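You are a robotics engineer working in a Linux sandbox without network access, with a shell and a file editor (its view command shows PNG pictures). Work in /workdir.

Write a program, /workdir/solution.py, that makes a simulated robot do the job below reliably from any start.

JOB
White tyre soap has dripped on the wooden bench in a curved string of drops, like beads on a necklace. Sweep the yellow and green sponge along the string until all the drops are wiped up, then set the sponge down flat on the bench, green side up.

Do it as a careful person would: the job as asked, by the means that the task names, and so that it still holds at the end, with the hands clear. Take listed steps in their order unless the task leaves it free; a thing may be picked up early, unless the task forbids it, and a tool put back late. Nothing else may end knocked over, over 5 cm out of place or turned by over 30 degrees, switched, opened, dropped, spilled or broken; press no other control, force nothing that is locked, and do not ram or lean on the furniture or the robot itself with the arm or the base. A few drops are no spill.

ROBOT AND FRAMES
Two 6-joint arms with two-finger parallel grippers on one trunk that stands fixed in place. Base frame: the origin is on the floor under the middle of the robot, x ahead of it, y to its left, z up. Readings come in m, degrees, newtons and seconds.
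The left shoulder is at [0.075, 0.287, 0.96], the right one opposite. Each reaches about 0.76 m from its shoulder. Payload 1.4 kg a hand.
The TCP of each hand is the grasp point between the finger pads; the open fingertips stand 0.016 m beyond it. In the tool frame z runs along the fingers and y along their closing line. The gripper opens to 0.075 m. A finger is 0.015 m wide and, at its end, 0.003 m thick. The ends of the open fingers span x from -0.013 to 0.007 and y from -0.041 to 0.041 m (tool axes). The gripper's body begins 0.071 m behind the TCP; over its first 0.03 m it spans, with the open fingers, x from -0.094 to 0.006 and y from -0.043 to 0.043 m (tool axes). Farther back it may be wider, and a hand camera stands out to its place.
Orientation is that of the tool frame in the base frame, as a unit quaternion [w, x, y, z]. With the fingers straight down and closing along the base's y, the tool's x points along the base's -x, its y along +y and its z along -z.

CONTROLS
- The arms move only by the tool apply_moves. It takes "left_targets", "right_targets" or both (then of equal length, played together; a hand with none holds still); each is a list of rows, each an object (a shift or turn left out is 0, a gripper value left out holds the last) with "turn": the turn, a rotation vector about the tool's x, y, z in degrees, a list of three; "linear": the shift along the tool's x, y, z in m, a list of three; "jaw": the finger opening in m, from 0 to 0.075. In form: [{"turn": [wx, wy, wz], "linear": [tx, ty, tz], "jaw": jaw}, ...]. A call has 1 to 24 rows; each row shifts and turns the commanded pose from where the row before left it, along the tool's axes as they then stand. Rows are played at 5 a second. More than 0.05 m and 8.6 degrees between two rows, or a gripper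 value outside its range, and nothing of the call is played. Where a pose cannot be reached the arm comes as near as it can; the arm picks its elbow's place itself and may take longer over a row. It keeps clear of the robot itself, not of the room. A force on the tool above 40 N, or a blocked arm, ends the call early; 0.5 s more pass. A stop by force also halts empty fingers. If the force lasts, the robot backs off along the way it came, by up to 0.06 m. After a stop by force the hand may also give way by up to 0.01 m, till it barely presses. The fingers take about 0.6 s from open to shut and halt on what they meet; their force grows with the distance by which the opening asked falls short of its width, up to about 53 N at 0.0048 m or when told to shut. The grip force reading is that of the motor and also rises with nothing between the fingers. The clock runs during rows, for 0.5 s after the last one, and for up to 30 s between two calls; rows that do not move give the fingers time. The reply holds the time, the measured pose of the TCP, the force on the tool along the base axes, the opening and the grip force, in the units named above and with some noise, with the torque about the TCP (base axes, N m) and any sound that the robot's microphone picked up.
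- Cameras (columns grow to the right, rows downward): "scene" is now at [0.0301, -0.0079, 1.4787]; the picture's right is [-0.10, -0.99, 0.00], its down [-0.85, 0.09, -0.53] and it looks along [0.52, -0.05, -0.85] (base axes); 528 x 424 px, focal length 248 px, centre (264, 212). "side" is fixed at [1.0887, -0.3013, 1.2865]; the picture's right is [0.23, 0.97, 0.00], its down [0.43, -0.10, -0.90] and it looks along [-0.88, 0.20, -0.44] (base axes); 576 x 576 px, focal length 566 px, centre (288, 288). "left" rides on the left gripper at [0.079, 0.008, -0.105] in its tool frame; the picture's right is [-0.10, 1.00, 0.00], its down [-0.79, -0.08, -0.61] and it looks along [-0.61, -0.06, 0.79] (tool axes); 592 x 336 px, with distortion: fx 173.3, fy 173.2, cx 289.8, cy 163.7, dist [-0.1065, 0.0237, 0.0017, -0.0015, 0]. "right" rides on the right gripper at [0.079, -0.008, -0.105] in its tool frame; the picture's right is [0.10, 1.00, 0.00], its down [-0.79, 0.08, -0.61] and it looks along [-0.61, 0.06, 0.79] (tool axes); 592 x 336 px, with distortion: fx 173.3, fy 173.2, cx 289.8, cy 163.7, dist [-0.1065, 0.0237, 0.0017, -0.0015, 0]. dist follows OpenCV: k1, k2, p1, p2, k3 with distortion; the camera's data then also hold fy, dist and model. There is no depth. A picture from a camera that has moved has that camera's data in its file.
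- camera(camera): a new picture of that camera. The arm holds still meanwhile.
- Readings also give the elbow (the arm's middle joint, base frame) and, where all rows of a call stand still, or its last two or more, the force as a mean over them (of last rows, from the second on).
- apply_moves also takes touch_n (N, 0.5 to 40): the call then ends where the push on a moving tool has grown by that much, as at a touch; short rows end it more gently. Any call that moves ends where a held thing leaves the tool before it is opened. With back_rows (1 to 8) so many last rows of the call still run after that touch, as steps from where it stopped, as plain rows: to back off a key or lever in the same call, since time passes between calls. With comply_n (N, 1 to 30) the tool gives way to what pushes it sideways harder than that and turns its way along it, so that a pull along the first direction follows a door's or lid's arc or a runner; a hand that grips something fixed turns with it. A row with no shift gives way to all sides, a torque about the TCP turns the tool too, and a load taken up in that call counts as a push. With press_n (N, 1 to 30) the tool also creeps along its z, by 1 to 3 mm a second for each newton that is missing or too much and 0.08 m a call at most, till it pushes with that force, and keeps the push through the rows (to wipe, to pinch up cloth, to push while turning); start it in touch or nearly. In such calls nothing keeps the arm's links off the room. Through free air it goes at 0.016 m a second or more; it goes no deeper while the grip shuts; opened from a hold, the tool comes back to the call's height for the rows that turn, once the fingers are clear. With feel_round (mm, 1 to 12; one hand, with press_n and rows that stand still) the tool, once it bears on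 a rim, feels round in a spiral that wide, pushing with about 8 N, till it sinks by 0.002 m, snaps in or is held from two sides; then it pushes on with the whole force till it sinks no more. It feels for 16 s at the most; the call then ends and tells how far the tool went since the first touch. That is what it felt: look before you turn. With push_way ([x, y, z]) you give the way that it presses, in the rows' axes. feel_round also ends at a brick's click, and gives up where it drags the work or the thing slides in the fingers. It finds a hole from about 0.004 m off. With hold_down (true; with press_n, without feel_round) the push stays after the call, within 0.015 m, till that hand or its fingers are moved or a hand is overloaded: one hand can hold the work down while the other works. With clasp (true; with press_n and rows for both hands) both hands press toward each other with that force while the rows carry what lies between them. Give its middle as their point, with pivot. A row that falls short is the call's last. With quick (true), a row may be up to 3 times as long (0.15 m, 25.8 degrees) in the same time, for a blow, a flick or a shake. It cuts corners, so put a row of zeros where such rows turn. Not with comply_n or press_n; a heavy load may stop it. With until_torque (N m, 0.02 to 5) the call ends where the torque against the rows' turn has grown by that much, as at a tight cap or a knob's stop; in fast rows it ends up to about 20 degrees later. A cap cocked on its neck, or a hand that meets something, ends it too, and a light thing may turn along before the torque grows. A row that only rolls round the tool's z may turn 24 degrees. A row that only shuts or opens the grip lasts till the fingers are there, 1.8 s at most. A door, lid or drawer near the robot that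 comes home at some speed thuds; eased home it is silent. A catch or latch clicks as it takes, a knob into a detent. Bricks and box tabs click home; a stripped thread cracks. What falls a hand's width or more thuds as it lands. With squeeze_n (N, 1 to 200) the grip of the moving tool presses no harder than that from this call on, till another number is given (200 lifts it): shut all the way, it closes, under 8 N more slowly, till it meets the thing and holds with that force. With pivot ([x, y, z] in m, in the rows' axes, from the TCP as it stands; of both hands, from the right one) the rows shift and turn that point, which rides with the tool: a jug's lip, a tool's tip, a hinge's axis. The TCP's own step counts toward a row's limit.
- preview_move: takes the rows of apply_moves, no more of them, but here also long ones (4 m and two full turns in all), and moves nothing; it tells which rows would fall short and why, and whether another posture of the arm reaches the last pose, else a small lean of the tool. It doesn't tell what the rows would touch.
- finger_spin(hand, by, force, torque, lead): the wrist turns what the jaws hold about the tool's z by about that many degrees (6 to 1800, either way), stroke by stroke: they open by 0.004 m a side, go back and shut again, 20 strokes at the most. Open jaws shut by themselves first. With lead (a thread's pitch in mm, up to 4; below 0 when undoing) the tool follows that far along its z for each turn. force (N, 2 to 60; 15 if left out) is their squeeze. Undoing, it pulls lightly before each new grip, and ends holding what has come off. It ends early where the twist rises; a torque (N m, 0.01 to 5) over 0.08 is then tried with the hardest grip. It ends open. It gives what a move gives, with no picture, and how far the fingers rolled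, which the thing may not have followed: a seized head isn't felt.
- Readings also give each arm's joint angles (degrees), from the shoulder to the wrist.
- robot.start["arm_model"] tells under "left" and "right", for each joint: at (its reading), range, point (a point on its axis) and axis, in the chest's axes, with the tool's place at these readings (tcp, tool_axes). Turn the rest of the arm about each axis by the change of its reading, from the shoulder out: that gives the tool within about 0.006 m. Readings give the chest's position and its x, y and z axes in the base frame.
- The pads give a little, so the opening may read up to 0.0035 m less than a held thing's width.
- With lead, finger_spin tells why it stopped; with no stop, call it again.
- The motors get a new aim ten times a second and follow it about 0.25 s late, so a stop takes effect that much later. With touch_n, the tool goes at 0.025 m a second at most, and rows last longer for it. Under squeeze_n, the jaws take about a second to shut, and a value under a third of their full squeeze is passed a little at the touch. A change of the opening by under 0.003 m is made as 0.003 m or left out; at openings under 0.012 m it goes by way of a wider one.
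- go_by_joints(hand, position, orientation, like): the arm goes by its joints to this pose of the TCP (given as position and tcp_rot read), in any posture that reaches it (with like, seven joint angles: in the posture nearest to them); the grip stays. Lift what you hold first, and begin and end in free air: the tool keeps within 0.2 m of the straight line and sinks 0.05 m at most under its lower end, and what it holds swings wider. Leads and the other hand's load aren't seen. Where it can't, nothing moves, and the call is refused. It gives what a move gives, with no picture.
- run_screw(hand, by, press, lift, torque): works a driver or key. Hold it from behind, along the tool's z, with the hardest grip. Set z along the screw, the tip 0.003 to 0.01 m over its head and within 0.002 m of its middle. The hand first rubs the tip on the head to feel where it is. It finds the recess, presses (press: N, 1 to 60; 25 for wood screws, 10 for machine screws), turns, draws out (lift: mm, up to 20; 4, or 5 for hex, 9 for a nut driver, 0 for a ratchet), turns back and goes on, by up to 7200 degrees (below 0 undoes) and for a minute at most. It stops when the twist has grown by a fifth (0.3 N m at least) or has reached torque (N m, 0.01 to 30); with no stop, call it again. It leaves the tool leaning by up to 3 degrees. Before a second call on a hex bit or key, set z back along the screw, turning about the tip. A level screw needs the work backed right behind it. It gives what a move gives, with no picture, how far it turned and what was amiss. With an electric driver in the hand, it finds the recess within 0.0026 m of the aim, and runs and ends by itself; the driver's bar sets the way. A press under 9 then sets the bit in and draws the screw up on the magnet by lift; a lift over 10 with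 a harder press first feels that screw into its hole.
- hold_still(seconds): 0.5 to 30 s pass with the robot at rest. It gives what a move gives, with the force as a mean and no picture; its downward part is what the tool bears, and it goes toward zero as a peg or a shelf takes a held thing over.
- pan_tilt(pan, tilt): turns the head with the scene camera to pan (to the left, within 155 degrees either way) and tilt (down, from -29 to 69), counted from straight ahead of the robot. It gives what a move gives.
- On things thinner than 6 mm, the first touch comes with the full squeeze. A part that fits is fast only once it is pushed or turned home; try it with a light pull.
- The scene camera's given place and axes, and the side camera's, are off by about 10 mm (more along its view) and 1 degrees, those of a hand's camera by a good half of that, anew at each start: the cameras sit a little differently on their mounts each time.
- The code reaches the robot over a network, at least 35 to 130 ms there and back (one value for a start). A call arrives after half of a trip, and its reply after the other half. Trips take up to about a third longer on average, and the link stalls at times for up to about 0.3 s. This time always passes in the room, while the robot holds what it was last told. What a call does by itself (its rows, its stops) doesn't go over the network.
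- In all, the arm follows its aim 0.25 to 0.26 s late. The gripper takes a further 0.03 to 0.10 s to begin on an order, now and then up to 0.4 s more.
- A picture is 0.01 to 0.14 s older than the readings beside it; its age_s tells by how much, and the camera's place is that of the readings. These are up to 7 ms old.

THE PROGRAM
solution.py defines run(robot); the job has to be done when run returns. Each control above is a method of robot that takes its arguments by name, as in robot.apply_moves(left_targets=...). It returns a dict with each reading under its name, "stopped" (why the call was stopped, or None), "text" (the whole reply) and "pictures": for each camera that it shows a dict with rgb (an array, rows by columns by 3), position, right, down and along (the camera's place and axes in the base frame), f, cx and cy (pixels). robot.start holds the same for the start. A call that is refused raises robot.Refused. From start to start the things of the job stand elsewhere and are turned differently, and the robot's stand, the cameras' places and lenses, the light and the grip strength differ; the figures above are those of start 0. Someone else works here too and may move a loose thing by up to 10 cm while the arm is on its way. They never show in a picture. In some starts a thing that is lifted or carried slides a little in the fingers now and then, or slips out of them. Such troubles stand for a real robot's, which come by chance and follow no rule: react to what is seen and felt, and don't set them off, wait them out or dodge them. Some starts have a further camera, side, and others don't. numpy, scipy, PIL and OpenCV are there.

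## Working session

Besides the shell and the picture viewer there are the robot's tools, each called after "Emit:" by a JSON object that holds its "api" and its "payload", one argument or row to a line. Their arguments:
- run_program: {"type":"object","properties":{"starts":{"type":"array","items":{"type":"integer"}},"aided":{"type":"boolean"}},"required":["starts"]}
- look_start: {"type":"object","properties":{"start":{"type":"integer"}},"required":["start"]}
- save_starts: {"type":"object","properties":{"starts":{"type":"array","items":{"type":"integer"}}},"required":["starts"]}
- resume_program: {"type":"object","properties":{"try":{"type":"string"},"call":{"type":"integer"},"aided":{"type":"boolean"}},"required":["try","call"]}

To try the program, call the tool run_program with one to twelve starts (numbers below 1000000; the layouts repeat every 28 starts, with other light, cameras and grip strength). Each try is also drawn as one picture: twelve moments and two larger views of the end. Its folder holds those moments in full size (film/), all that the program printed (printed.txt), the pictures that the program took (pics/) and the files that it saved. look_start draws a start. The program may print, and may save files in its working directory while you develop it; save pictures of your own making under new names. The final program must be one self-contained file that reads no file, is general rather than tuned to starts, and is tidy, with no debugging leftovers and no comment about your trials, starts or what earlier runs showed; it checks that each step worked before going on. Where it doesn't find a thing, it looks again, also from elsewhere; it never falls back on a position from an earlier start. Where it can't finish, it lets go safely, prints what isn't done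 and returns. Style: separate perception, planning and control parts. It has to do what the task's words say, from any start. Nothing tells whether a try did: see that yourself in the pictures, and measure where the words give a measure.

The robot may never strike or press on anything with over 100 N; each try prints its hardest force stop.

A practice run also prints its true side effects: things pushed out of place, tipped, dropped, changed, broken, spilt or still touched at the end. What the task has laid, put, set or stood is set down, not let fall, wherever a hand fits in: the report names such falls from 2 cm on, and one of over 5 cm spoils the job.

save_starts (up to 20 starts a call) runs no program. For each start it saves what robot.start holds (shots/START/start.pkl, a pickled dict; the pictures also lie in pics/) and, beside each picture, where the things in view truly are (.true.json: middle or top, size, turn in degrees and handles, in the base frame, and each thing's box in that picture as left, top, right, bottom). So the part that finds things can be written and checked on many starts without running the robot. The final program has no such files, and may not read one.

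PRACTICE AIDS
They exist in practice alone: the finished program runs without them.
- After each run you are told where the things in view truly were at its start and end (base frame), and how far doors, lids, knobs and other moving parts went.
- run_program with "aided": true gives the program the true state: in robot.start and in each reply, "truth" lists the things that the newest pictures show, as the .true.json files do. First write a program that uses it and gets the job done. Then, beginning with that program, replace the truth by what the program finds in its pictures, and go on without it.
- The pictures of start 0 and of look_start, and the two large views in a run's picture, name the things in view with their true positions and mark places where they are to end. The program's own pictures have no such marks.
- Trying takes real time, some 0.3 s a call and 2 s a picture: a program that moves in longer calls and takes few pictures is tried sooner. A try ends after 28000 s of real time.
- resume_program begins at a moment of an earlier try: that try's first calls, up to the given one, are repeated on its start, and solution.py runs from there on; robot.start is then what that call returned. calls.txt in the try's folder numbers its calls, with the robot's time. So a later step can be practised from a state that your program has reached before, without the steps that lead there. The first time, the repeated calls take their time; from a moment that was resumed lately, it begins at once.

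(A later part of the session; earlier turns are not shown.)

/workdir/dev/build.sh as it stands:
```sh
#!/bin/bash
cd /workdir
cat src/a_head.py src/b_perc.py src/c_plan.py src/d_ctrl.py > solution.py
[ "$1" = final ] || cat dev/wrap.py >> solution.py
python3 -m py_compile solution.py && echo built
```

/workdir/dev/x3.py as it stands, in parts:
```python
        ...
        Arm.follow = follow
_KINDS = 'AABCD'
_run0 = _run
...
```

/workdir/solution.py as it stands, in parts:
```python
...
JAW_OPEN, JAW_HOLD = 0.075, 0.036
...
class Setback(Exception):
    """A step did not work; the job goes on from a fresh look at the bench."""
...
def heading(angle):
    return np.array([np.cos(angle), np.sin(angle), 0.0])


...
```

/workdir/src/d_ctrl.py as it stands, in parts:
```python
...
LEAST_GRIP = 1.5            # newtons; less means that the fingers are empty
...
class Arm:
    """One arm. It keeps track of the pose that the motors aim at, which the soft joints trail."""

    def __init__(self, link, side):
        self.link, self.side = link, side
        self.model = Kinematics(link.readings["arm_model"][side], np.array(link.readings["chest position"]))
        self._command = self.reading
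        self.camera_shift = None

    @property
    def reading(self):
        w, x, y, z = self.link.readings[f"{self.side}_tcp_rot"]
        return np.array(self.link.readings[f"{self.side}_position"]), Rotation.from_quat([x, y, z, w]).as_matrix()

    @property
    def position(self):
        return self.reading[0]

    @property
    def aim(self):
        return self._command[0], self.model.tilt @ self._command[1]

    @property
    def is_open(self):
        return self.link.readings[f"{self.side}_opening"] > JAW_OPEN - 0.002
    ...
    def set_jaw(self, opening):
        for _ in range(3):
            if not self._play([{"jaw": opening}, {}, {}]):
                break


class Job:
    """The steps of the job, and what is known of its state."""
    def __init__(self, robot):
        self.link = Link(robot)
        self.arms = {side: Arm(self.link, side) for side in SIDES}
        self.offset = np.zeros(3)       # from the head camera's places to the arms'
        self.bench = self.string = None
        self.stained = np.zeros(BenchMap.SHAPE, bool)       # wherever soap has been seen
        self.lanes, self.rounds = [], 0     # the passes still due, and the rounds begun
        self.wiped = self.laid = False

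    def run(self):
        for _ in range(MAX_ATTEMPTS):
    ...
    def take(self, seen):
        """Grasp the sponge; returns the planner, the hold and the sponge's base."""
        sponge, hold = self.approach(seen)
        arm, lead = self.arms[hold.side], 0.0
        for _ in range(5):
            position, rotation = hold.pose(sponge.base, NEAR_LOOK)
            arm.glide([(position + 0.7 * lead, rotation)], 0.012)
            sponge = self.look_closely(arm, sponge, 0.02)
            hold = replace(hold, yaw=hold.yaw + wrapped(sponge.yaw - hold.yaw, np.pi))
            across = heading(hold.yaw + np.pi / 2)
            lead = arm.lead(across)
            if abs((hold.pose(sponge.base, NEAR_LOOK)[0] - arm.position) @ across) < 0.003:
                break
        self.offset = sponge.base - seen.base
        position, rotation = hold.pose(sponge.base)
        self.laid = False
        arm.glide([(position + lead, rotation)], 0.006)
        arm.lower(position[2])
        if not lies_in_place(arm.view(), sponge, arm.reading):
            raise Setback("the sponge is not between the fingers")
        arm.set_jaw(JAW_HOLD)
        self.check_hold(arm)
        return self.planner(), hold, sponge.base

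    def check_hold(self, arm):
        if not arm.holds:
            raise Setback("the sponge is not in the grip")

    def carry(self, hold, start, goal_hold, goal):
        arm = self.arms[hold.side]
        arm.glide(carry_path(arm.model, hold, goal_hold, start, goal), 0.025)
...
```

Emit:
{"api": "run_program", "payload": {
  "starts": [101,102,103,104,105,106,107,108,109,110]
}}

```text
start 101: the program ran to its end; ended at 104 s after 52 calls; force stops 0; side effects: none; picture: runs/012_start101/film.png
truly, at the start (base frame, m): sponge middle [0.444, -0.084, 0.816]; red valve tool middle [0.61, 0.199, 0.806], turned -70.0 degrees; right bench drawer middle [0.438, -0.62, 0.685], slid to 0.0 (shut 0.0, open 0.33); fourteenth length of the rear tyre bead middle [0.652, 0.371, 0.898], turned to -0.0 degrees (shut 0.0, open 85.0); left bench drawer middle [0.438, 0.42, 0.685], slid to 0.0 (shut 0.0, open 0.33); new inner tube valve middle [0.574, -0.19, 0.836], turned -90.0 degrees
truly, at the end (base frame, m): sponge middle [0.437, 0.371, 0.816]; left bench drawer middle [0.438, 0.42, 0.685], slid to 0.0 (shut 0.0, open 0.33); thirteenth length of the rear tyre bead middle [0.617, 0.455, 0.898], turned to -0.0 degrees (shut 0.0, open 85.0); twelfth length of the rear tyre bead middle [0.617, 0.545, 0.898], turned to -0.0 degrees (shut 0.0, open 85.0); fourteenth length of the rear tyre bead middle [0.652, 0.371, 0.898], turned to -0.0 degrees (shut 0.0, open 85.0); valve cap middle [0.674, 0.485, 0.915], turned -90.0 degrees; right bench drawer middle [0.438, -0.62, 0.685], slid to 0.0 (shut 0.0, open 0.33); eleventh length of the rear tyre bead middle [0.652, 0.629, 0.898], turned to -0.0 degrees (shut 0.0, open 85.0); red valve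 tool middle [0.61, 0.199, 0.806], turned -70.0 degrees; new inner tube valve middle [0.574, -0.19, 0.836], turned -90.0 degrees
truly, parts that move: right bench drawer slides from 0 (shut) to 330 (open) mm: 0 at the start, 0 to 0 on the way, 0 at the end; fourteenth length of the rear tyre bead turns from 0 (shut) to 85 (open) degrees: -0 at the start, -0 to -0 on the way, -0 at the end; left bench drawer slides from 0 (shut) to 330 (open) mm: 0 at the start, 0 to 0 on the way, 0 at the end; thirteenth length of the rear tyre bead turns from 0 (shut) to 85 (open) degrees: -0 at the start, -0 to -0 on the way, -0 at the end; twelfth length of the rear tyre bead turns from 0 (shut) to 85 (open) degrees: -0 at the start, -0 to -0 on the way, -0 at the end; eleventh length of the rear tyre bead turns from 0 (shut) to 85 (open) degrees: -0 at the start, -0 to -0 on the way, -0 at the end; fifteenth length of the rear tyre bead turns from 0 (shut) to 85 (open) degrees: -0 at the start, -0 to -0 on the way, -0 at the end; sixteenth length of the rear tyre bead turns from 0 (shut) to 85 (open) degrees: -0 at the start, -0 to -0 on the way, -0 at the end
FAULT A 345
Setback: the sponge is no longer where it was.
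Done: the drops are wiped up, and the sponge lies flat, green side up.

start 102: the program ran to its end; ended at 136 s after 71 calls; force stops 0; side effects: none; picture: runs/012_start102/film.png
truly, at the start (base frame, m): sponge middle [0.504, -0.169, 0.816]
truly, at the end (base frame, m): sponge middle [0.587, 0.35, 0.816]; left bench drawer middle [0.588, 0.42, 0.685], slid to 0.0 (shut 0.0, open 0.33)
truly, parts that move: left bench drawer slides from 0 (shut) to 330 (open) mm: 0 at the start, 0 to 0 on the way, 0 at the end; fourteenth length of the rear tyre bead turns from 0 (shut) to 85 (open) degrees: -0 at the start, -0 to -0 on the way, -0 at the end; fifteenth length of the rear tyre bead turns from 0 (shut) to 85 (open) degrees: -0 at the start, -0 to -0 on the way, -0 at the end; thirteenth length of the rear tyre bead turns from 0 (shut) to 85 (open) degrees: -0 at the start, -0 to -0 on the way, -0 at the end; sixteenth length of the rear tyre bead turns from 0 (shut) to 85 (open) degrees: -0 at the start, -0 to -0 on the way, -0 at the end; twelfth length of the rear tyre bead turns from 0 (shut) to 85 (open) degrees: -0 at the start, -0 to -0 on the way, -0 at the end; eleventh length of the rear tyre bead turns from 0 (shut) to 85 (open) degrees: -0 at the start, -0 to -0 on the way, -0 at the end
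FAULT B 139
Setback: the sponge is no longer where it was.
Done: the drops are wiped up, and the sponge lies flat, green side up.

start 103: the program ran to its end; ended at 139 s after 70 calls; force stops 0; side effects: none; picture: runs/012_start103/film.png
truly, at the start (base frame, m): sponge middle [0.475, -0.112, 0.816]; new inner tube valve middle [0.674, -0.24, 0.836], turned -90.0 degrees
truly, at the end (base frame, m): sponge middle [0.544, 0.287, 0.816]; left bench drawer middle [0.538, 0.37, 0.685], slid to 0.0 (shut 0.0, open 0.33); thirteenth length of the rear tyre bead middle [0.717, 0.404, 0.898], turned to -0.0 degrees (shut 0.0, open 85.0); twelfth length of the rear tyre bead middle [0.717, 0.495, 0.898], turned to -0.0 degrees (shut 0.0, open 85.0)
truly, parts that move: left bench drawer slides from 0 (shut) to 330 (open) mm: 0 at the start, 0 to 0 on the way, 0 at the end; thirteenth length of the rear tyre bead turns from 0 (shut) to 85 (open) degrees: -0 at the start, -0 to -0 on the way, -0 at the end; fourteenth length of the rear tyre bead turns from 0 (shut) to 85 (open) degrees: -0 at the start, -0 to -0 on the way, -0 at the end; fifteenth length of the rear tyre bead turns from 0 (shut) to 85 (open) degrees: -0 at the start, -0 to -0 on the way, -0 at the end; sixteenth length of the rear tyre bead turns from 0 (shut) to 85 (open) degrees: -0 at the start, -0 to -0 on the way, -0 at the end; twelfth length of the rear tyre bead turns from 0 (shut) to 85 (open) degrees: -0 at the start, -0 to -0 on the way, -0 at the end; eleventh length of the rear tyre bead turns from 0 (shut) to 85 (open) degrees: -0 at the start, -0 to -0 on the way, -0 at the end
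FAULT C 61
Setback: the sponge is not in the grip.
Done: the drops are wiped up, and the sponge lies flat, green side up.

start 104: the program ran to its end; ended at 118 s after 50 calls; force stops 0; side effects: none; picture: runs/012_start104/film.png
truly, at the start (base frame, m): sponge middle [0.591, -0.099, 0.816]
truly, at the end (base frame, m): sponge middle [0.538, -0.191, 0.816]; left bench drawer middle [0.538, 0.37, 0.685], slid to 0.0 (shut 0.0, open 0.33)
truly, parts that move: left bench drawer slides from 0 (shut) to 330 (open) mm: 0 at the start, 0 to 0 on the way, 0 at the end; fifteenth length of the rear tyre bead turns from 0 (shut) to 85 (open) degrees: -0 at the start, -0 to -0 on the way, -0 at the end; fourteenth length of the rear tyre bead turns from 0 (shut) to 85 (open) degrees: -0 at the start, -0 to -0 on the way, -0 at the end; thirteenth length of the rear tyre bead turns from 0 (shut) to 85 (open) degrees: -0 at the start, -0 to -0 on the way, -0 at the end; twelfth length of the rear tyre bead turns from 0 (shut) to 85 (open) degrees: -0 at the start, -0 to -0 on the way, -0 at the end; sixteenth length of the rear tyre bead turns from 0 (shut) to 85 (open) degrees: -0 at the start, -0 to -0 on the way, -0 at the end
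FAULT B 219
Setback: the sponge is no longer where it was.
Done: the drops are wiped up, and the sponge lies flat, green side up.

start 105: the program ran to its end; ended at 135 s after 70 calls; force stops 0; side effects: none; picture: runs/012_start105/film.png
truly, at the start (base frame, m): sponge middle [0.589, -0.123, 0.816]; new inner tube valve middle [0.674, -0.19, 0.836], turned -90.0 degrees
truly, at the end (base frame, m): sponge middle [0.548, 0.359, 0.816]; left bench drawer middle [0.538, 0.42, 0.685], slid to 0.0 (shut 0.0, open 0.33); right bench drawer middle [0.538, -0.62, 0.685], slid to 0.0 (shut 0.0, open 0.33); thirteenth length of the rear tyre bead middle [0.717, 0.454, 0.898], turned to -0.0 degrees (shut 0.0, open 85.0)
truly, parts that move: left bench drawer slides from 0 (shut) to 330 (open) mm: 0 at the start, 0 to 0 on the way, 0 at the end; right bench drawer slides from 0 (shut) to 330 (open) mm: 0 at the start, 0 to 0 on the way, 0 at the end; fourteenth length of the rear tyre bead turns from 0 (shut) to 85 (open) degrees: -0 at the start, -0 to -0 on the way, -0 at the end; fifteenth length of the rear tyre bead turns from 0 (shut) to 85 (open) degrees: -0 at the start, -0 to -0 on the way, -0 at the end; thirteenth length of the rear tyre bead turns from 0 (shut) to 85 (open) degrees: -0 at the start, -0 to -0 on the way, -0 at the end; sixteenth length of the rear tyre bead turns from 0 (shut) to 85 (open) degrees: -0 at the start, -0 to -0 on the way, -0 at the end; twelfth length of the rear tyre bead turns from 0 (shut) to 85 (open) degrees: -0 at the start, -0 to -0 on the way, -0 at the end; eleventh length of the rear tyre bead turns from 0 (shut) to 85 (open) degrees: -0 at the start, -0 to -0 on the way, -0 at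 the end
FAULT C 178
Done: the drops are wiped up, and the sponge lies flat, green side up.

start 106: the program ran to its end; ended at 128 s after 69 calls; force stops 0; side effects: none; picture: runs/012_start106/film.png
truly, at the start (base frame, m): sponge middle [0.414, -0.099, 0.816]; new inner tube valve middle [0.624, -0.14, 0.836], turned -90.0 degrees; red valve tool middle [0.66, 0.249, 0.806], turned -70.0 degrees
truly, at the end (base frame, m): sponge middle [0.477, 0.41, 0.816]; left bench drawer middle [0.488, 0.47, 0.685], slid to 0.0 (shut 0.0, open 0.33); right bench drawer middle [0.488, -0.57, 0.685], slid to 0.0 (shut 0.0, open 0.33); thirteenth length of the rear tyre bead middle [0.667, 0.504, 0.898], turned to -0.0 degrees (shut 0.0, open 85.0); twelfth length of the rear tyre bead middle [0.667, 0.595, 0.898], turned to -0.0 degrees (shut 0.0, open 85.0); fourteenth length of the rear tyre bead middle [0.702, 0.421, 0.898], turned to -0.0 degrees (shut 0.0, open 85.0)
truly, parts that move: left bench drawer slides from 0 (shut) to 330 (open) mm: 0 at the start, 0 to 0 on the way, 0 at the end; thirteenth length of the rear tyre bead turns from 0 (shut) to 85 (open) degrees: -0 at the start, -0 to -0 on the way, -0 at the end; twelfth length of the rear tyre bead turns from 0 (shut) to 85 (open) degrees: -0 at the start, -0 to -0 on the way, -0 at the end; fourteenth length of the rear tyre bead turns from 0 (shut) to 85 (open) degrees: -0 at the start, -0 to -0 on the way, -0 at the end; right bench drawer slides from 0 (shut) to 330 (open) mm: 0 at the start, 0 to 0 on the way, 0 at the end; fifteenth length of the rear tyre bead turns from 0 (shut) to 85 (open) degrees: -0 at the start, -0 to -0 on the way, -0 at the end;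 sixteenth length of the rear tyre bead turns from 0 (shut) to 85 (open) degrees: -0 at the start, -0 to -0 on the way, -0 at the end; eleventh length of the rear tyre bead turns from 0 (shut) to 85 (open) degrees: -0 at the start, -0 to -0 on the way, -0 at the end
FAULT A 357
Done: the drops are wiped up, and the sponge lies flat, green side up.

start 107: the program ran to its end; ended at 138 s after 67 calls; force stops 0; side effects: none; picture: runs/012_start107/film.png
truly, at the start (base frame, m): sponge middle [0.568, 0.002, 0.816]; new inner tube valve middle [0.674, -0.14, 0.836], turned -90.0 degrees
truly, at the end (base frame, m): sponge middle [0.537, 0.402, 0.816]; left bench drawer middle [0.538, 0.47, 0.685], slid to 0.0 (shut 0.0, open 0.33); right bench drawer middle [0.538, -0.57, 0.685], slid to 0.0 (shut 0.0, open 0.33); thirteenth length of the rear tyre bead middle [0.717, 0.504, 0.898], turned to -0.0 degrees (shut 0.0, open 85.0)
truly, parts that move: left bench drawer slides from 0 (shut) to 330 (open) mm: 0 at the start, 0 to 0 on the way, 0 at the end; right bench drawer slides from 0 (shut) to 330 (open) mm: 0 at the start, 0 to 0 on the way, 0 at the end; fifteenth length of the rear tyre bead turns from 0 (shut) to 85 (open) degrees: -0 at the start, -0 to -0 on the way, -0 at the end; fourteenth length of the rear tyre bead turns from 0 (shut) to 85 (open) degrees: -0 at the start, -0 to -0 on the way, -0 at the end; thirteenth length of the rear tyre bead turns from 0 (shut) to 85 (open) degrees: -0 at the start, -0 to -0 on the way, -0 at the end; sixteenth length of the rear tyre bead turns from 0 (shut) to 85 (open) degrees: -0 at the start, -0 to -0 on the way, -0 at the end; twelfth length of the rear tyre bead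 turns from 0 (shut) to 85 (open) degrees: -0 at the start, -0 to -0 on the way, -0 at the end; eleventh length of the rear tyre bead turns from 0 (shut) to 85 (open) degrees: -0 at the start, -0 to -0 on the way, -0 at the end
FAULT D 322
Setback: injected: the held thing left the tool.
Done: the drops are wiped up, and the sponge lies flat, green side up.

start 108: the program ran to its end; ended at 116 s after 53 calls; force stops 0; side effects: none; picture: runs/012_start108/film.png
truly, at the start (base frame, m): sponge middle [0.47, -0.164, 0.816]
truly, at the end (base frame, m): sponge middle [0.534, -0.197, 0.816]; left bench drawer middle [0.538, 0.37, 0.685], slid to 0.0 (shut 0.0, open 0.33)
truly, parts that move: left bench drawer slides from 0 (shut) to 330 (open) mm: 0 at the start, 0 to 0 on the way, 0 at the end; fourteenth length of the rear tyre bead turns from 0 (shut) to 85 (open) degrees: -0 at the start, -0 to -0 on the way, -0 at the end; fifteenth length of the rear tyre bead turns from 0 (shut) to 85 (open) degrees: -0 at the start, -0 to -0 on the way, -0 at the end; thirteenth length of the rear tyre bead turns from 0 (shut) to 85 (open) degrees: -0 at the start, -0 to -0 on the way, -0 at the end; sixteenth length of the rear tyre bead turns from 0 (shut) to 85 (open) degrees: -0 at the start, -0 to -0 on the way, -0 at the end; twelfth length of the rear tyre bead turns from 0 (shut) to 85 (open) degrees: -0 at the start, -0 to -0 on the way, -0 at the end
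FAULT A 349
Setback: the sponge is no longer where it was.
Done: the drops are wiped up, and the sponge lies flat, green side up.

start 109: the program ran to its end; ended at 117 s after 52 calls; force stops 0; side effects: none; picture: runs/012_start109/film.png
truly, at the start (base frame, m): sponge middle [0.476, -0.226, 0.816]
truly, at the end (base frame, m): sponge middle [0.535, -0.204, 0.816]; left bench drawer middle [0.538, 0.37, 0.685], slid to 0.0 (shut 0.0, open 0.33); thirteenth length of the rear tyre bead middle [0.717, 0.404, 0.898], turned to -0.0 degrees (shut 0.0, open 85.0); twelfth length of the rear tyre bead middle [0.717, 0.495, 0.898], turned to -0.0 degrees (shut 0.0, open 85.0)
truly, parts that move: left bench drawer slides from 0 (shut) to 330 (open) mm: 0 at the start, 0 to 0 on the way, 0 at the end; thirteenth length of the rear tyre bead turns from 0 (shut) to 85 (open) degrees: -0 at the start, -0 to -0 on the way, -0 at the end; twelfth length of the rear tyre bead turns from 0 (shut) to 85 (open) degrees: -0 at the start, -0 to -0 on the way, -0 at the end; right bench drawer slides from 0 (shut) to 330 (open) mm: 0 at the start, 0 to 0 on the way, 0 at the end; fourteenth length of the rear tyre bead turns from 0 (shut) to 85 (open) degrees: -0 at the start, -0 to -0 on the way, -0 at the end; fifteenth length of the rear tyre bead turns from 0 (shut) to 85 (open) degrees: -0 at the start, -0 to -0 on the way, -0 at the end; sixteenth length of the rear tyre bead turns from 0 (shut) to 85 (open) degrees: -0 at the start, -0 to -0 on the way, -0 at the end
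FAULT B 298
Setback: the sponge is no longer where it was.
Done: the drops are wiped up, and the sponge lies flat, green side up.

start 110: the program ran to its end; ended at 126 s after 59 calls; force stops 0; side effects: none; picture: runs/012_start110/film.png
truly, at the start (base frame, m): sponge middle [0.55, -0.126, 0.816]; new inner tube valve middle [0.674, -0.24, 0.836], turned -90.0 degrees
truly, at the end (base frame, m): sponge middle [0.543, -0.196, 0.816]; left bench drawer middle [0.538, 0.37, 0.685], slid to 0.0 (shut 0.0, open 0.33); thirteenth length of the rear tyre bead middle [0.717, 0.404, 0.898], turned to -0.0 degrees (shut 0.0, open 85.0)
truly, parts that move: left bench drawer slides from 0 (shut) to 330 (open) mm: 0 at the start, 0 to 0 on the way, 0 at the end; thirteenth length of the rear tyre bead turns from 0 (shut) to 85 (open) degrees: -0 at the start, -0 to -0 on the way, -0 at the end; fifteenth length of the rear tyre bead turns from 0 (shut) to 85 (open) degrees: -0 at the start, -0 to -0 on the way, -0 at the end; fourteenth length of the rear tyre bead turns from 0 (shut) to 85 (open) degrees: -0 at the start, -0 to -0 on the way, -0 at the end; sixteenth length of the rear tyre bead turns from 0 (shut) to 85 (open) degrees: -0 at the start, -0 to -0 on the way, -0 at the end; twelfth length of the rear tyre bead turns from 0 (shut) to 85 (open) degrees: -0 at the start, -0 to -0 on the way, -0 at the end
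FAULT C 330
Done: the drops are wiped up, and the sponge lies flat, green side up.
```

```bash
cd /workdir && python3 dev/maps.py runs/012_start*; for s in 105 106 107 110; do echo == $s; grep -v "^\[.*n=24" runs/012_start$s/trace.txt | cut -c1-150 | grep -E ">>|!!|op=0.03[0-9]* g=[0-4]" ; done
```

```text
== 105
!! FAULT C 178
  >> [4] find_sponge: Sponge([ 0.6078 -0.1265  0.8002] yaw 82.6 tilt [0. 0.] mis 2.76)
  >> [4] string: 752 cells
  >> [4] film: 580 cells
  >> [4] grasp: Hold(right yaw 83 pitch 40 lean -5)
  >> [5] find_camera_shift: [-0.0076  0.001   0.0035]
  >> [7] find_sponge: Sponge([ 0.5883 -0.1271  0.8117] yaw 81.1 tilt [0.3 2.7] mis 0.51)
  >> [7] grasp: Hold(right yaw 81 pitch 35 lean 0)
  >> [9] find_sponge: Sponge([ 0.5896 -0.1249  0.8106] yaw 81.5 tilt [0.5 2.5] mis 0.43)
  >> [13] lies_in_place: True
  >> [15] handover: (Hold(right yaw -40 pitch 35 lean 0), [ 0.4917 -0.0585  0.8106])
[18] r n=3 t=25.7 p=[ 0.5305 -0.0955  0.8512] d=[ 1.  0. -6.] dr=[-0.1  0.5  0.2] F=[3.2, 0.9, -0.5] op=0.0367 g=3.1 
[19] r n=10 t=28.3 p=[ 0.4827 -0.0505  0.8597] d=[-0.  1.  3.] dr=[0.6 0.4 0.1] F=[-6.6, -6.6, -0.7] op=0.0367 g=2.8 
[20] r n=6 t=30.0 p=[ 0.487  -0.0486  0.8444] d=[ 4.  2. 19.] dr=[ 0.9 -1.2  0.2] F=[2.3, 2.1, 5.8] op=0.0367 g=3.8 
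  >> [24] hangs_on_finger: False
  >> [24] find_sponge: Sponge([ 0.4904 -0.0524  0.8092] yaw -40.2 tilt [-2.7  0.3] mis 0.31)
  >> [28] find_sponge: Sponge([ 0.514  -0.0686  0.8001] yaw -42.0 tilt [0. 0.] mis 1.58)
  >> [28] film: 582 cells
  >> [28] grasp: Hold(left yaw -42 pitch 25 lean 0)
  >> [29] find_camera_shift: [-0.0013  0.0015  0.0117]
  >> [31] find_sponge: Sponge([ 0.4968 -0.0584  0.8062] yaw -44.0 tilt [-2.8 -0.6] mis 0.36)
  >> [31] grasp: Hold(left yaw -44 pitch 25 lean 0)
  >> [33] find_sponge: Sponge([ 0.4973 -0.0571  0.8062] yaw -43.5 tilt [-2.4 -0.7] mis 0.33)
  >> [35] find_sponge: Sponge([ 0.4981 -0.0571  0.8053] yaw -43.5 tilt [-2.7 -0.7] mis 0.36)
  >> [38] lies_in_place: True
  >> [59] resting_place: (Hold(left yaw 7 pitch 25 lean 0), [0.5391 0.3565 0.8052])
  >> [61] film: 0 cells
  >> [66] hangs_on_finger: False
  >> [66] find_sponge: Sponge([0.5413 0.3543 0.8002] yaw 6.5 tilt [-1.9 -2.7] mis 0.38)
  >> [70] find_sponge: Sponge([0.5664 0.354  0.8   ] yaw 8.6 tilt [-0.  0.] mis 1.03)
  >> [70] film: 0 cells
!! Done: the drops are wiped up, and the sponge lies flat, green side up.
== 106
!! FAULT A 357
  >> [4] find_sponge: Sponge([ 0.4017 -0.099   0.8002] yaw 59.2 tilt [0. 0.] mis 2.25)
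  >> [4] string: 701 cells
  >> [4] film: 526 cells
  >> [4] grasp: Hold(right yaw 59 pitch 15 lean 0)
  >> [5] find_camera_shift: [-0.0047  0.0017  0.007 ]
  >> [7] find_sponge: Sponge([ 0.4116 -0.1032  0.8091] yaw 56.3 tilt [ 0.4 -0.1] mis 0.46)
  >> [7] grasp: Hold(right yaw 56 pitch 15 lean 0)
  >> [9] find_sponge: Sponge([ 0.4111 -0.1012  0.8077] yaw 56.0 tilt [ 1.1 -0.6] mis 0.51)
  >> [11] find_sponge: Sponge([ 0.4111 -0.1012  0.8083] yaw 56.1 tilt [ 1.  -0.4] mis 0.38)
  >> [14] lies_in_place: True
  >> [17] handover: (Hold(right yaw -45 pitch 15 lean 0), [ 0.4214 -0.0602  0.8083])
  >> [23] hangs_on_finger: False
  >> [23] find_sponge: Sponge([ 0.416  -0.0565  0.8092] yaw -45.6 tilt [-0.   0.1] mis 0.39)
  >> [27] find_sponge: Sponge([ 0.4091 -0.0616  0.8002] yaw -43.2 tilt [0. 0.] mis 2.21)
  >> [27] film: 530 cells
  >> [27] grasp: Hold(left yaw -43 pitch 20 lean 0)
  >> [28] find_camera_shift: [ 0.0035 -0.0004  0.007 ]
  >> [30] find_sponge: Sponge([ 0.415  -0.0569  0.8084] yaw -44.9 tilt [-0.3 -1.2] mis 0.39)
  >> [30] grasp: Hold(left yaw -45 pitch 20 lean 0)
  >> [32] find_sponge: Sponge([ 0.419  -0.0556  0.8071] yaw -44.0 tilt [-0.4 -1.6] mis 0.37)
  >> [36] lies_in_place: True
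  >> [58] resting_place: (Hold(left yaw 15 pitch 20 lean 0), [0.4749 0.411  0.8069])
  >> [60] film: 0 cells
  >> [65] hangs_on_finger: False
  >> [65] find_sponge: Sponge([0.4704 0.4076 0.8068] yaw 14.4 tilt [ 0.4 -1.9] mis 0.39)
  >> [69] find_sponge: Sponge([0.4608 0.4122 0.8   ] yaw 13.9 tilt [-0.  0.] mis 1.02)
  >> [69] film: 0 cells
!! Done: the drops are wiped up, and the sponge lies flat, green side up.
== 107
!! FAULT D 322
  >> [4] find_sponge: Sponge([0.5728 0.0136 0.8001] yaw -18.6 tilt [-0.  0.] mis 1.95)
  >> [4] string: 829 cells
  >> [4] film: 565 cells
  >> [4] grasp: Hold(left yaw -19 pitch 30 lean 0)
  >> [5] find_camera_shift: [-0.0023 -0.0019  0.0035]
  >> [7] find_sponge: Sponge([0.5577 0.0002 0.8149] yaw -19.5 tilt [-0.1  2.8] mis 0.30)
  >> [7] grasp: Hold(left yaw -19 pitch 25 lean 0)
  >> [9] find_sponge: Sponge([ 0.5595 -0.0031  0.8146] yaw -19.6 tilt [-0.1  2.6] mis 0.28)
  >> [11] find_sponge: Sponge([ 0.5596 -0.0036  0.8138] yaw -19.4 tilt [-0.   2.9] mis 0.32)
  >> [13] lies_in_place: True
[22] l n=3 t=38.3 p=[0.4813 0.1072 0.8594] d=[ -2.   4. -10.] dr=[0.7 0.7 0.1] F=[0.5, 0.3, -2.8] op=0.036 g=0.0 
!! Setback: injected: the held thing left the tool.
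  >> [26] hangs_on_finger: False
  >> [29] find_sponge: Sponge([0.515  0.1361 0.8   ] yaw 7.9 tilt [-0.  0.] mis 1.09)
  >> [29] film: 0 cells
  >> [29] grasp: Hold(left yaw 8 pitch 20 lean 0)
  >> [31] find_sponge: Sponge([0.5052 0.1186 0.8133] yaw 5.9 tilt [-1.   0.6] mis 0.44)
  >> [31] grasp: Hold(left yaw 6 pitch 25 lean 0)
  >> [33] find_sponge: Sponge([0.506  0.1182 0.8103] yaw 6.3 tilt [-0.6  1. ] mis 0.35)
  >> [37] lies_in_place: True
  >> [56] resting_place: (Hold(left yaw 12 pitch 25 lean 0), [0.531  0.4021 0.8102])
  >> [58] film: 0 cells
  >> [63] hangs_on_finger: False
  >> [63] find_sponge: Sponge([0.5306 0.4005 0.8086] yaw 12.5 tilt [-2.8 -0.2] mis 0.35)
  >> [67] find_sponge: Sponge([0.5423 0.4193 0.8001] yaw 14.7 tilt [-0.  0.] mis 2.08)
  >> [67] film: 0 cells
!! Done: the drops are wiped up, and the sponge lies flat, green side up.
== 110
!! FAULT C 330
  >> [4] find_sponge: Sponge([ 0.5531 -0.1229  0.8   ] yaw -80.8 tilt [0. 0.] mis 1.01)
  >> [4] string: 802 cells
  >> [4] film: 627 cells
  >> [4] grasp: Hold(right yaw 99 pitch 15 lean -5)
  >> [5] find_camera_shift: [ 0.0016 -0.0048  0.0023]
  >> [7] find_sponge: Sponge([ 0.5481 -0.1279  0.8107] yaw -77.9 tilt [-2.7  2.3] mis 0.64)
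  >> [7] grasp: Hold(right yaw 102 pitch 40 lean 0)
  >> [9] find_sponge: Sponge([ 0.5541 -0.1302  0.8096] yaw -78.4 tilt [-1.2  1.1] mis 0.50)
  >> [11] find_sponge: Sponge([ 0.556  -0.1257  0.8088] yaw -78.0 tilt [-1.   1.1] mis 0.53)
  >> [13] find_sponge: Sponge([ 0.5523 -0.1278  0.8084] yaw -77.5 tilt [-0.8  1.3] mis 0.46)
  >> [15] find_sponge: Sponge([ 0.5564 -0.1243  0.809 ] yaw -78.0 tilt [-1.  1.] mis 0.55)
  >> [17] find_sponge: Sponge([ 0.5534 -0.1278  0.809 ] yaw -77.4 tilt [-0.8  1.2] mis 0.54)
  >> [21] lies_in_place: True
[26] r n=3 t=34.1 p=[0.5445 0.0368 0.8606] d=[-1.  1.  6.] dr=[ 0.4 -0.2  0.1] F=[-7.8, -4.0, -0.7] op=0.036 g=2.2 
[27] r n=10 t=36.7 p=[0.51   0.1571 0.8615] d=[ 1. -0.  7.] dr=[ 0.7 -0.6  0.4] F=[6.2, 7.7, 1.4] op=0.0361 g=1.8 
[29] r n=11 t=44.9 p=[ 0.5457 -0.0646  0.8466] d=[19. 34. 35.] dr=[ 6.6 -6.1  2.8] F=[3.6, 5.5, 4.7] op=0.0361 g=2.4 
[31] r n=9 t=52.6 p=[0.5313 0.1604 0.8496] d=[ 28. -10.  38.] dr=[ 1.1 -5.4 -2.6] F=[-1.0, -6.2, 4.6] op=0.036 g=2.0 
[33] r n=9 t=60.4 p=[ 0.5042 -0.0629  0.8471] d=[21. 34. 36.] dr=[ 6.7 -6.3  2.5] F=[2.8, 5.7, 3.4] op=0.0363 g=3.8 
[35] r n=8 t=68.4 p=[0.5267 0.1677 0.8558] d=[ 33. -12.  45.] dr=[ 0.8 -7.1 -3.5] F=[2.3, 1.4, 1.5] op=0.0361 g=2.7 stopped in row 8 (right hand): the
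[36] r n=6 t=70.2 p=[0.5199 0.1748 0.8478] d=[26. -5. 37.] dr=[ 2.5 -5.3 -2.1] F=[-6.8, -12.9, 4.6] op=0.0361 g=2.5 
[38] r n=9 t=77.9 p=[ 0.521  -0.0578  0.8433] d=[21. 40. 32.] dr=[ 7.2 -5.5  4.1] F=[3.3, 6.6, 4.1] op=0.0365 g=4.6 
[40] r n=8 t=85.5 p=[0.5361 0.1541 0.8466] d=[ 25. -10.  35.] dr=[ 1.2 -4.9 -2.1] F=[-2.7, -8.0, 4.9] op=0.0362 g=2.9 
[42] r n=7 t=92.9 p=[ 0.538  -0.0592  0.8433] d=[20. 39. 32.] dr=[ 6.9 -5.5  4. ] F=[2.3, 5.5, 4.3] op=0.0365 g=4.1 
[44] r n=8 t=100.4 p=[0.527  0.1612 0.8466] d=[24. -9. 35.] dr=[ 1.4 -4.7 -2. ] F=[3.6, -2.4, 5.4] op=0.0362 g=2.8 
[47] r n=2 t=111.1 p=[ 0.5186 -0.0707  0.8441] d=[17. 27. 33.] dr=[ 4.7 -4.9  2.7] F=[2.3, 5.2, 3.5] op=0.0364 g=4.3 
  >> [47] resting_place: (Hold(right yaw 12 pitch 40 lean 0), [ 0.5403 -0.1999  0.8089])
[48] r n=10 t=112.7 p=[ 0.5253 -0.1116  0.8556] d=[-3. 91.  1.] dr=[-0.1  0.4 15.5] F=[-0.6, 1.5, -2.3] op=0.0361 g=2.5 stopped in row 4 (right hand):
[49] r n=7 t=114.7 p=[ 0.5312 -0.1961  0.8552] d=[3. 6. 1.] dr=[ 0.3 -0.3  1. ] F=[4.7, 2.5, -0.5] op=0.0361 g=2.9 
  >> [50] film: 0 cells
[51] r n=6 t=116.7 p=[ 0.5372 -0.1955  0.845 ] d=[ 9.  7. 23.] dr=[ 0.7 -2.8  0.9] F=[-2.9, 0.4, 7.0] op=0.0364 g=3.7 
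  >> [55] hangs_on_finger: False
  >> [55] find_sponge: Sponge([ 0.5354 -0.1967  0.8121] yaw 15.2 tilt [-1.6  3.3] mis 0.33)
  >> [59] find_sponge: Sponge([ 0.5452 -0.1926  0.8   ] yaw 17.3 tilt [-0. -0.] mis 1.47)
  >> [59] film: 0 cells
!! Done: the drops are wiped up, and the sponge lies flat, green side up.
```

View /workdir/dev/m.png

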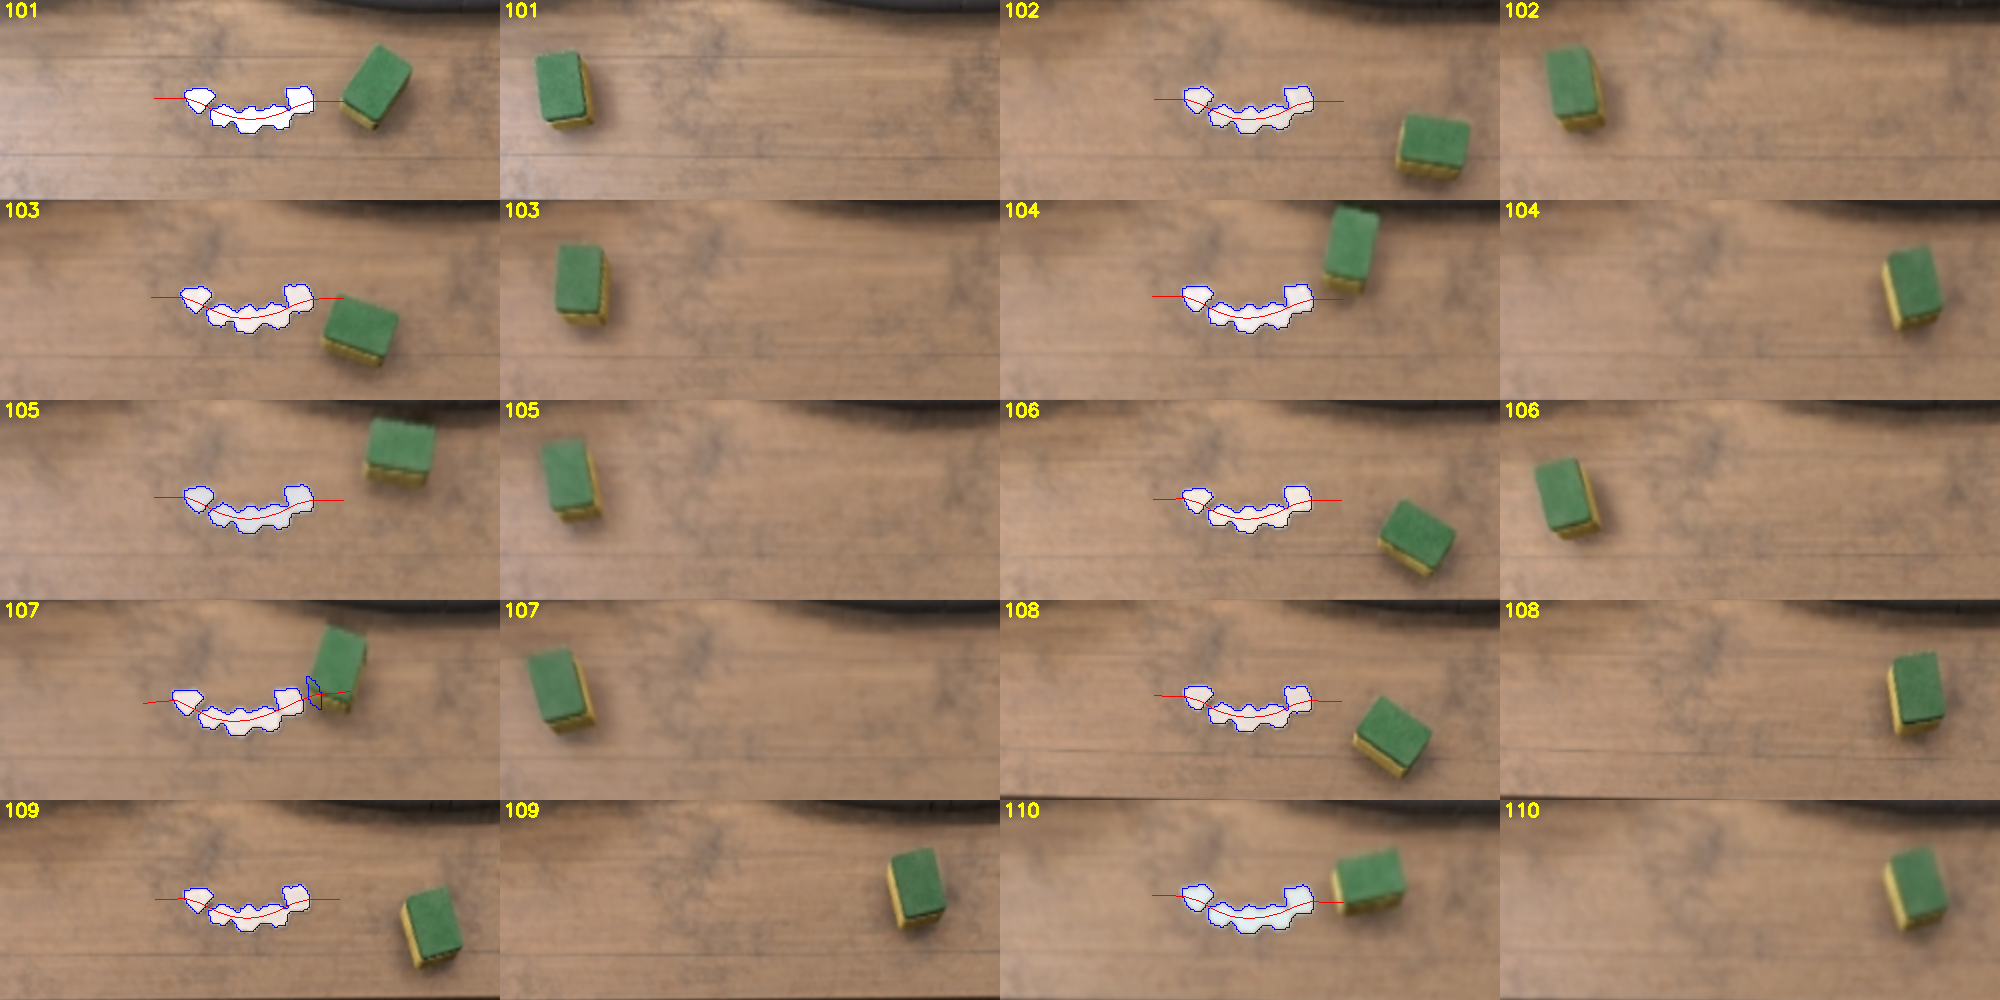

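```bash
cd /workdir && python3 - <<'EOF'
p='src/d_ctrl.py'; s=open(p).read()
def rep(a,b):
    global s
    assert s.count(a)==1,a
    s=s.replace(a,b)
rep('''    @property
    def holds(self):
        return not self.is_open and self.link.readings[f"{self.side}_grip_force"] > LEAST_GRIP
''','''    @property
    def grip(self):
        return 0.0 if self.is_open else self.link.readings[f"{self.side}_grip_force"]

    @property
    def holds(self):
        return self.grip > LEAST_GRIP
''')
rep('''        self.wiped = self.laid = False
''','''        self.wiped = self.laid = False
        self.full_grip = 0.0            # the grip force just after the grasp
''')
rep('''        arm.set_jaw(JAW_HOLD)
        self.check_hold(arm)
''','''        arm.set_jaw(JAW_HOLD)
        self.full_grip = arm.grip
        self.check_hold(arm)
''')
rep('''            raise Setback("the sponge is not in the grip")
''','''            raise Setback("the sponge is not in the grip")
        if arm.grip < self.full_grip / 2:
            raise Setback("the grip on the sponge has weakened")
''')
open(p,'w').write(s)
p='dev/x3.py'; s=open(p).read()
rep("_KINDS = 'AABCD'","""    if kind == 'E':
        wp = Job.wipe
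        def wipe(self, planner, hold, base):
            if not state['done']:
                state['done'] = True; self.offset += 0.05 * heading(a)
            return wp(self, planner, hold, base)
        Job.wipe = wipe
_KINDS = 'EEEC'""")
open(p,'w').write(s)
EOF
dev/build.sh && cat dev/x3.py >> solution.py && python3 -m py_compile solution.py
```

```text
built
```

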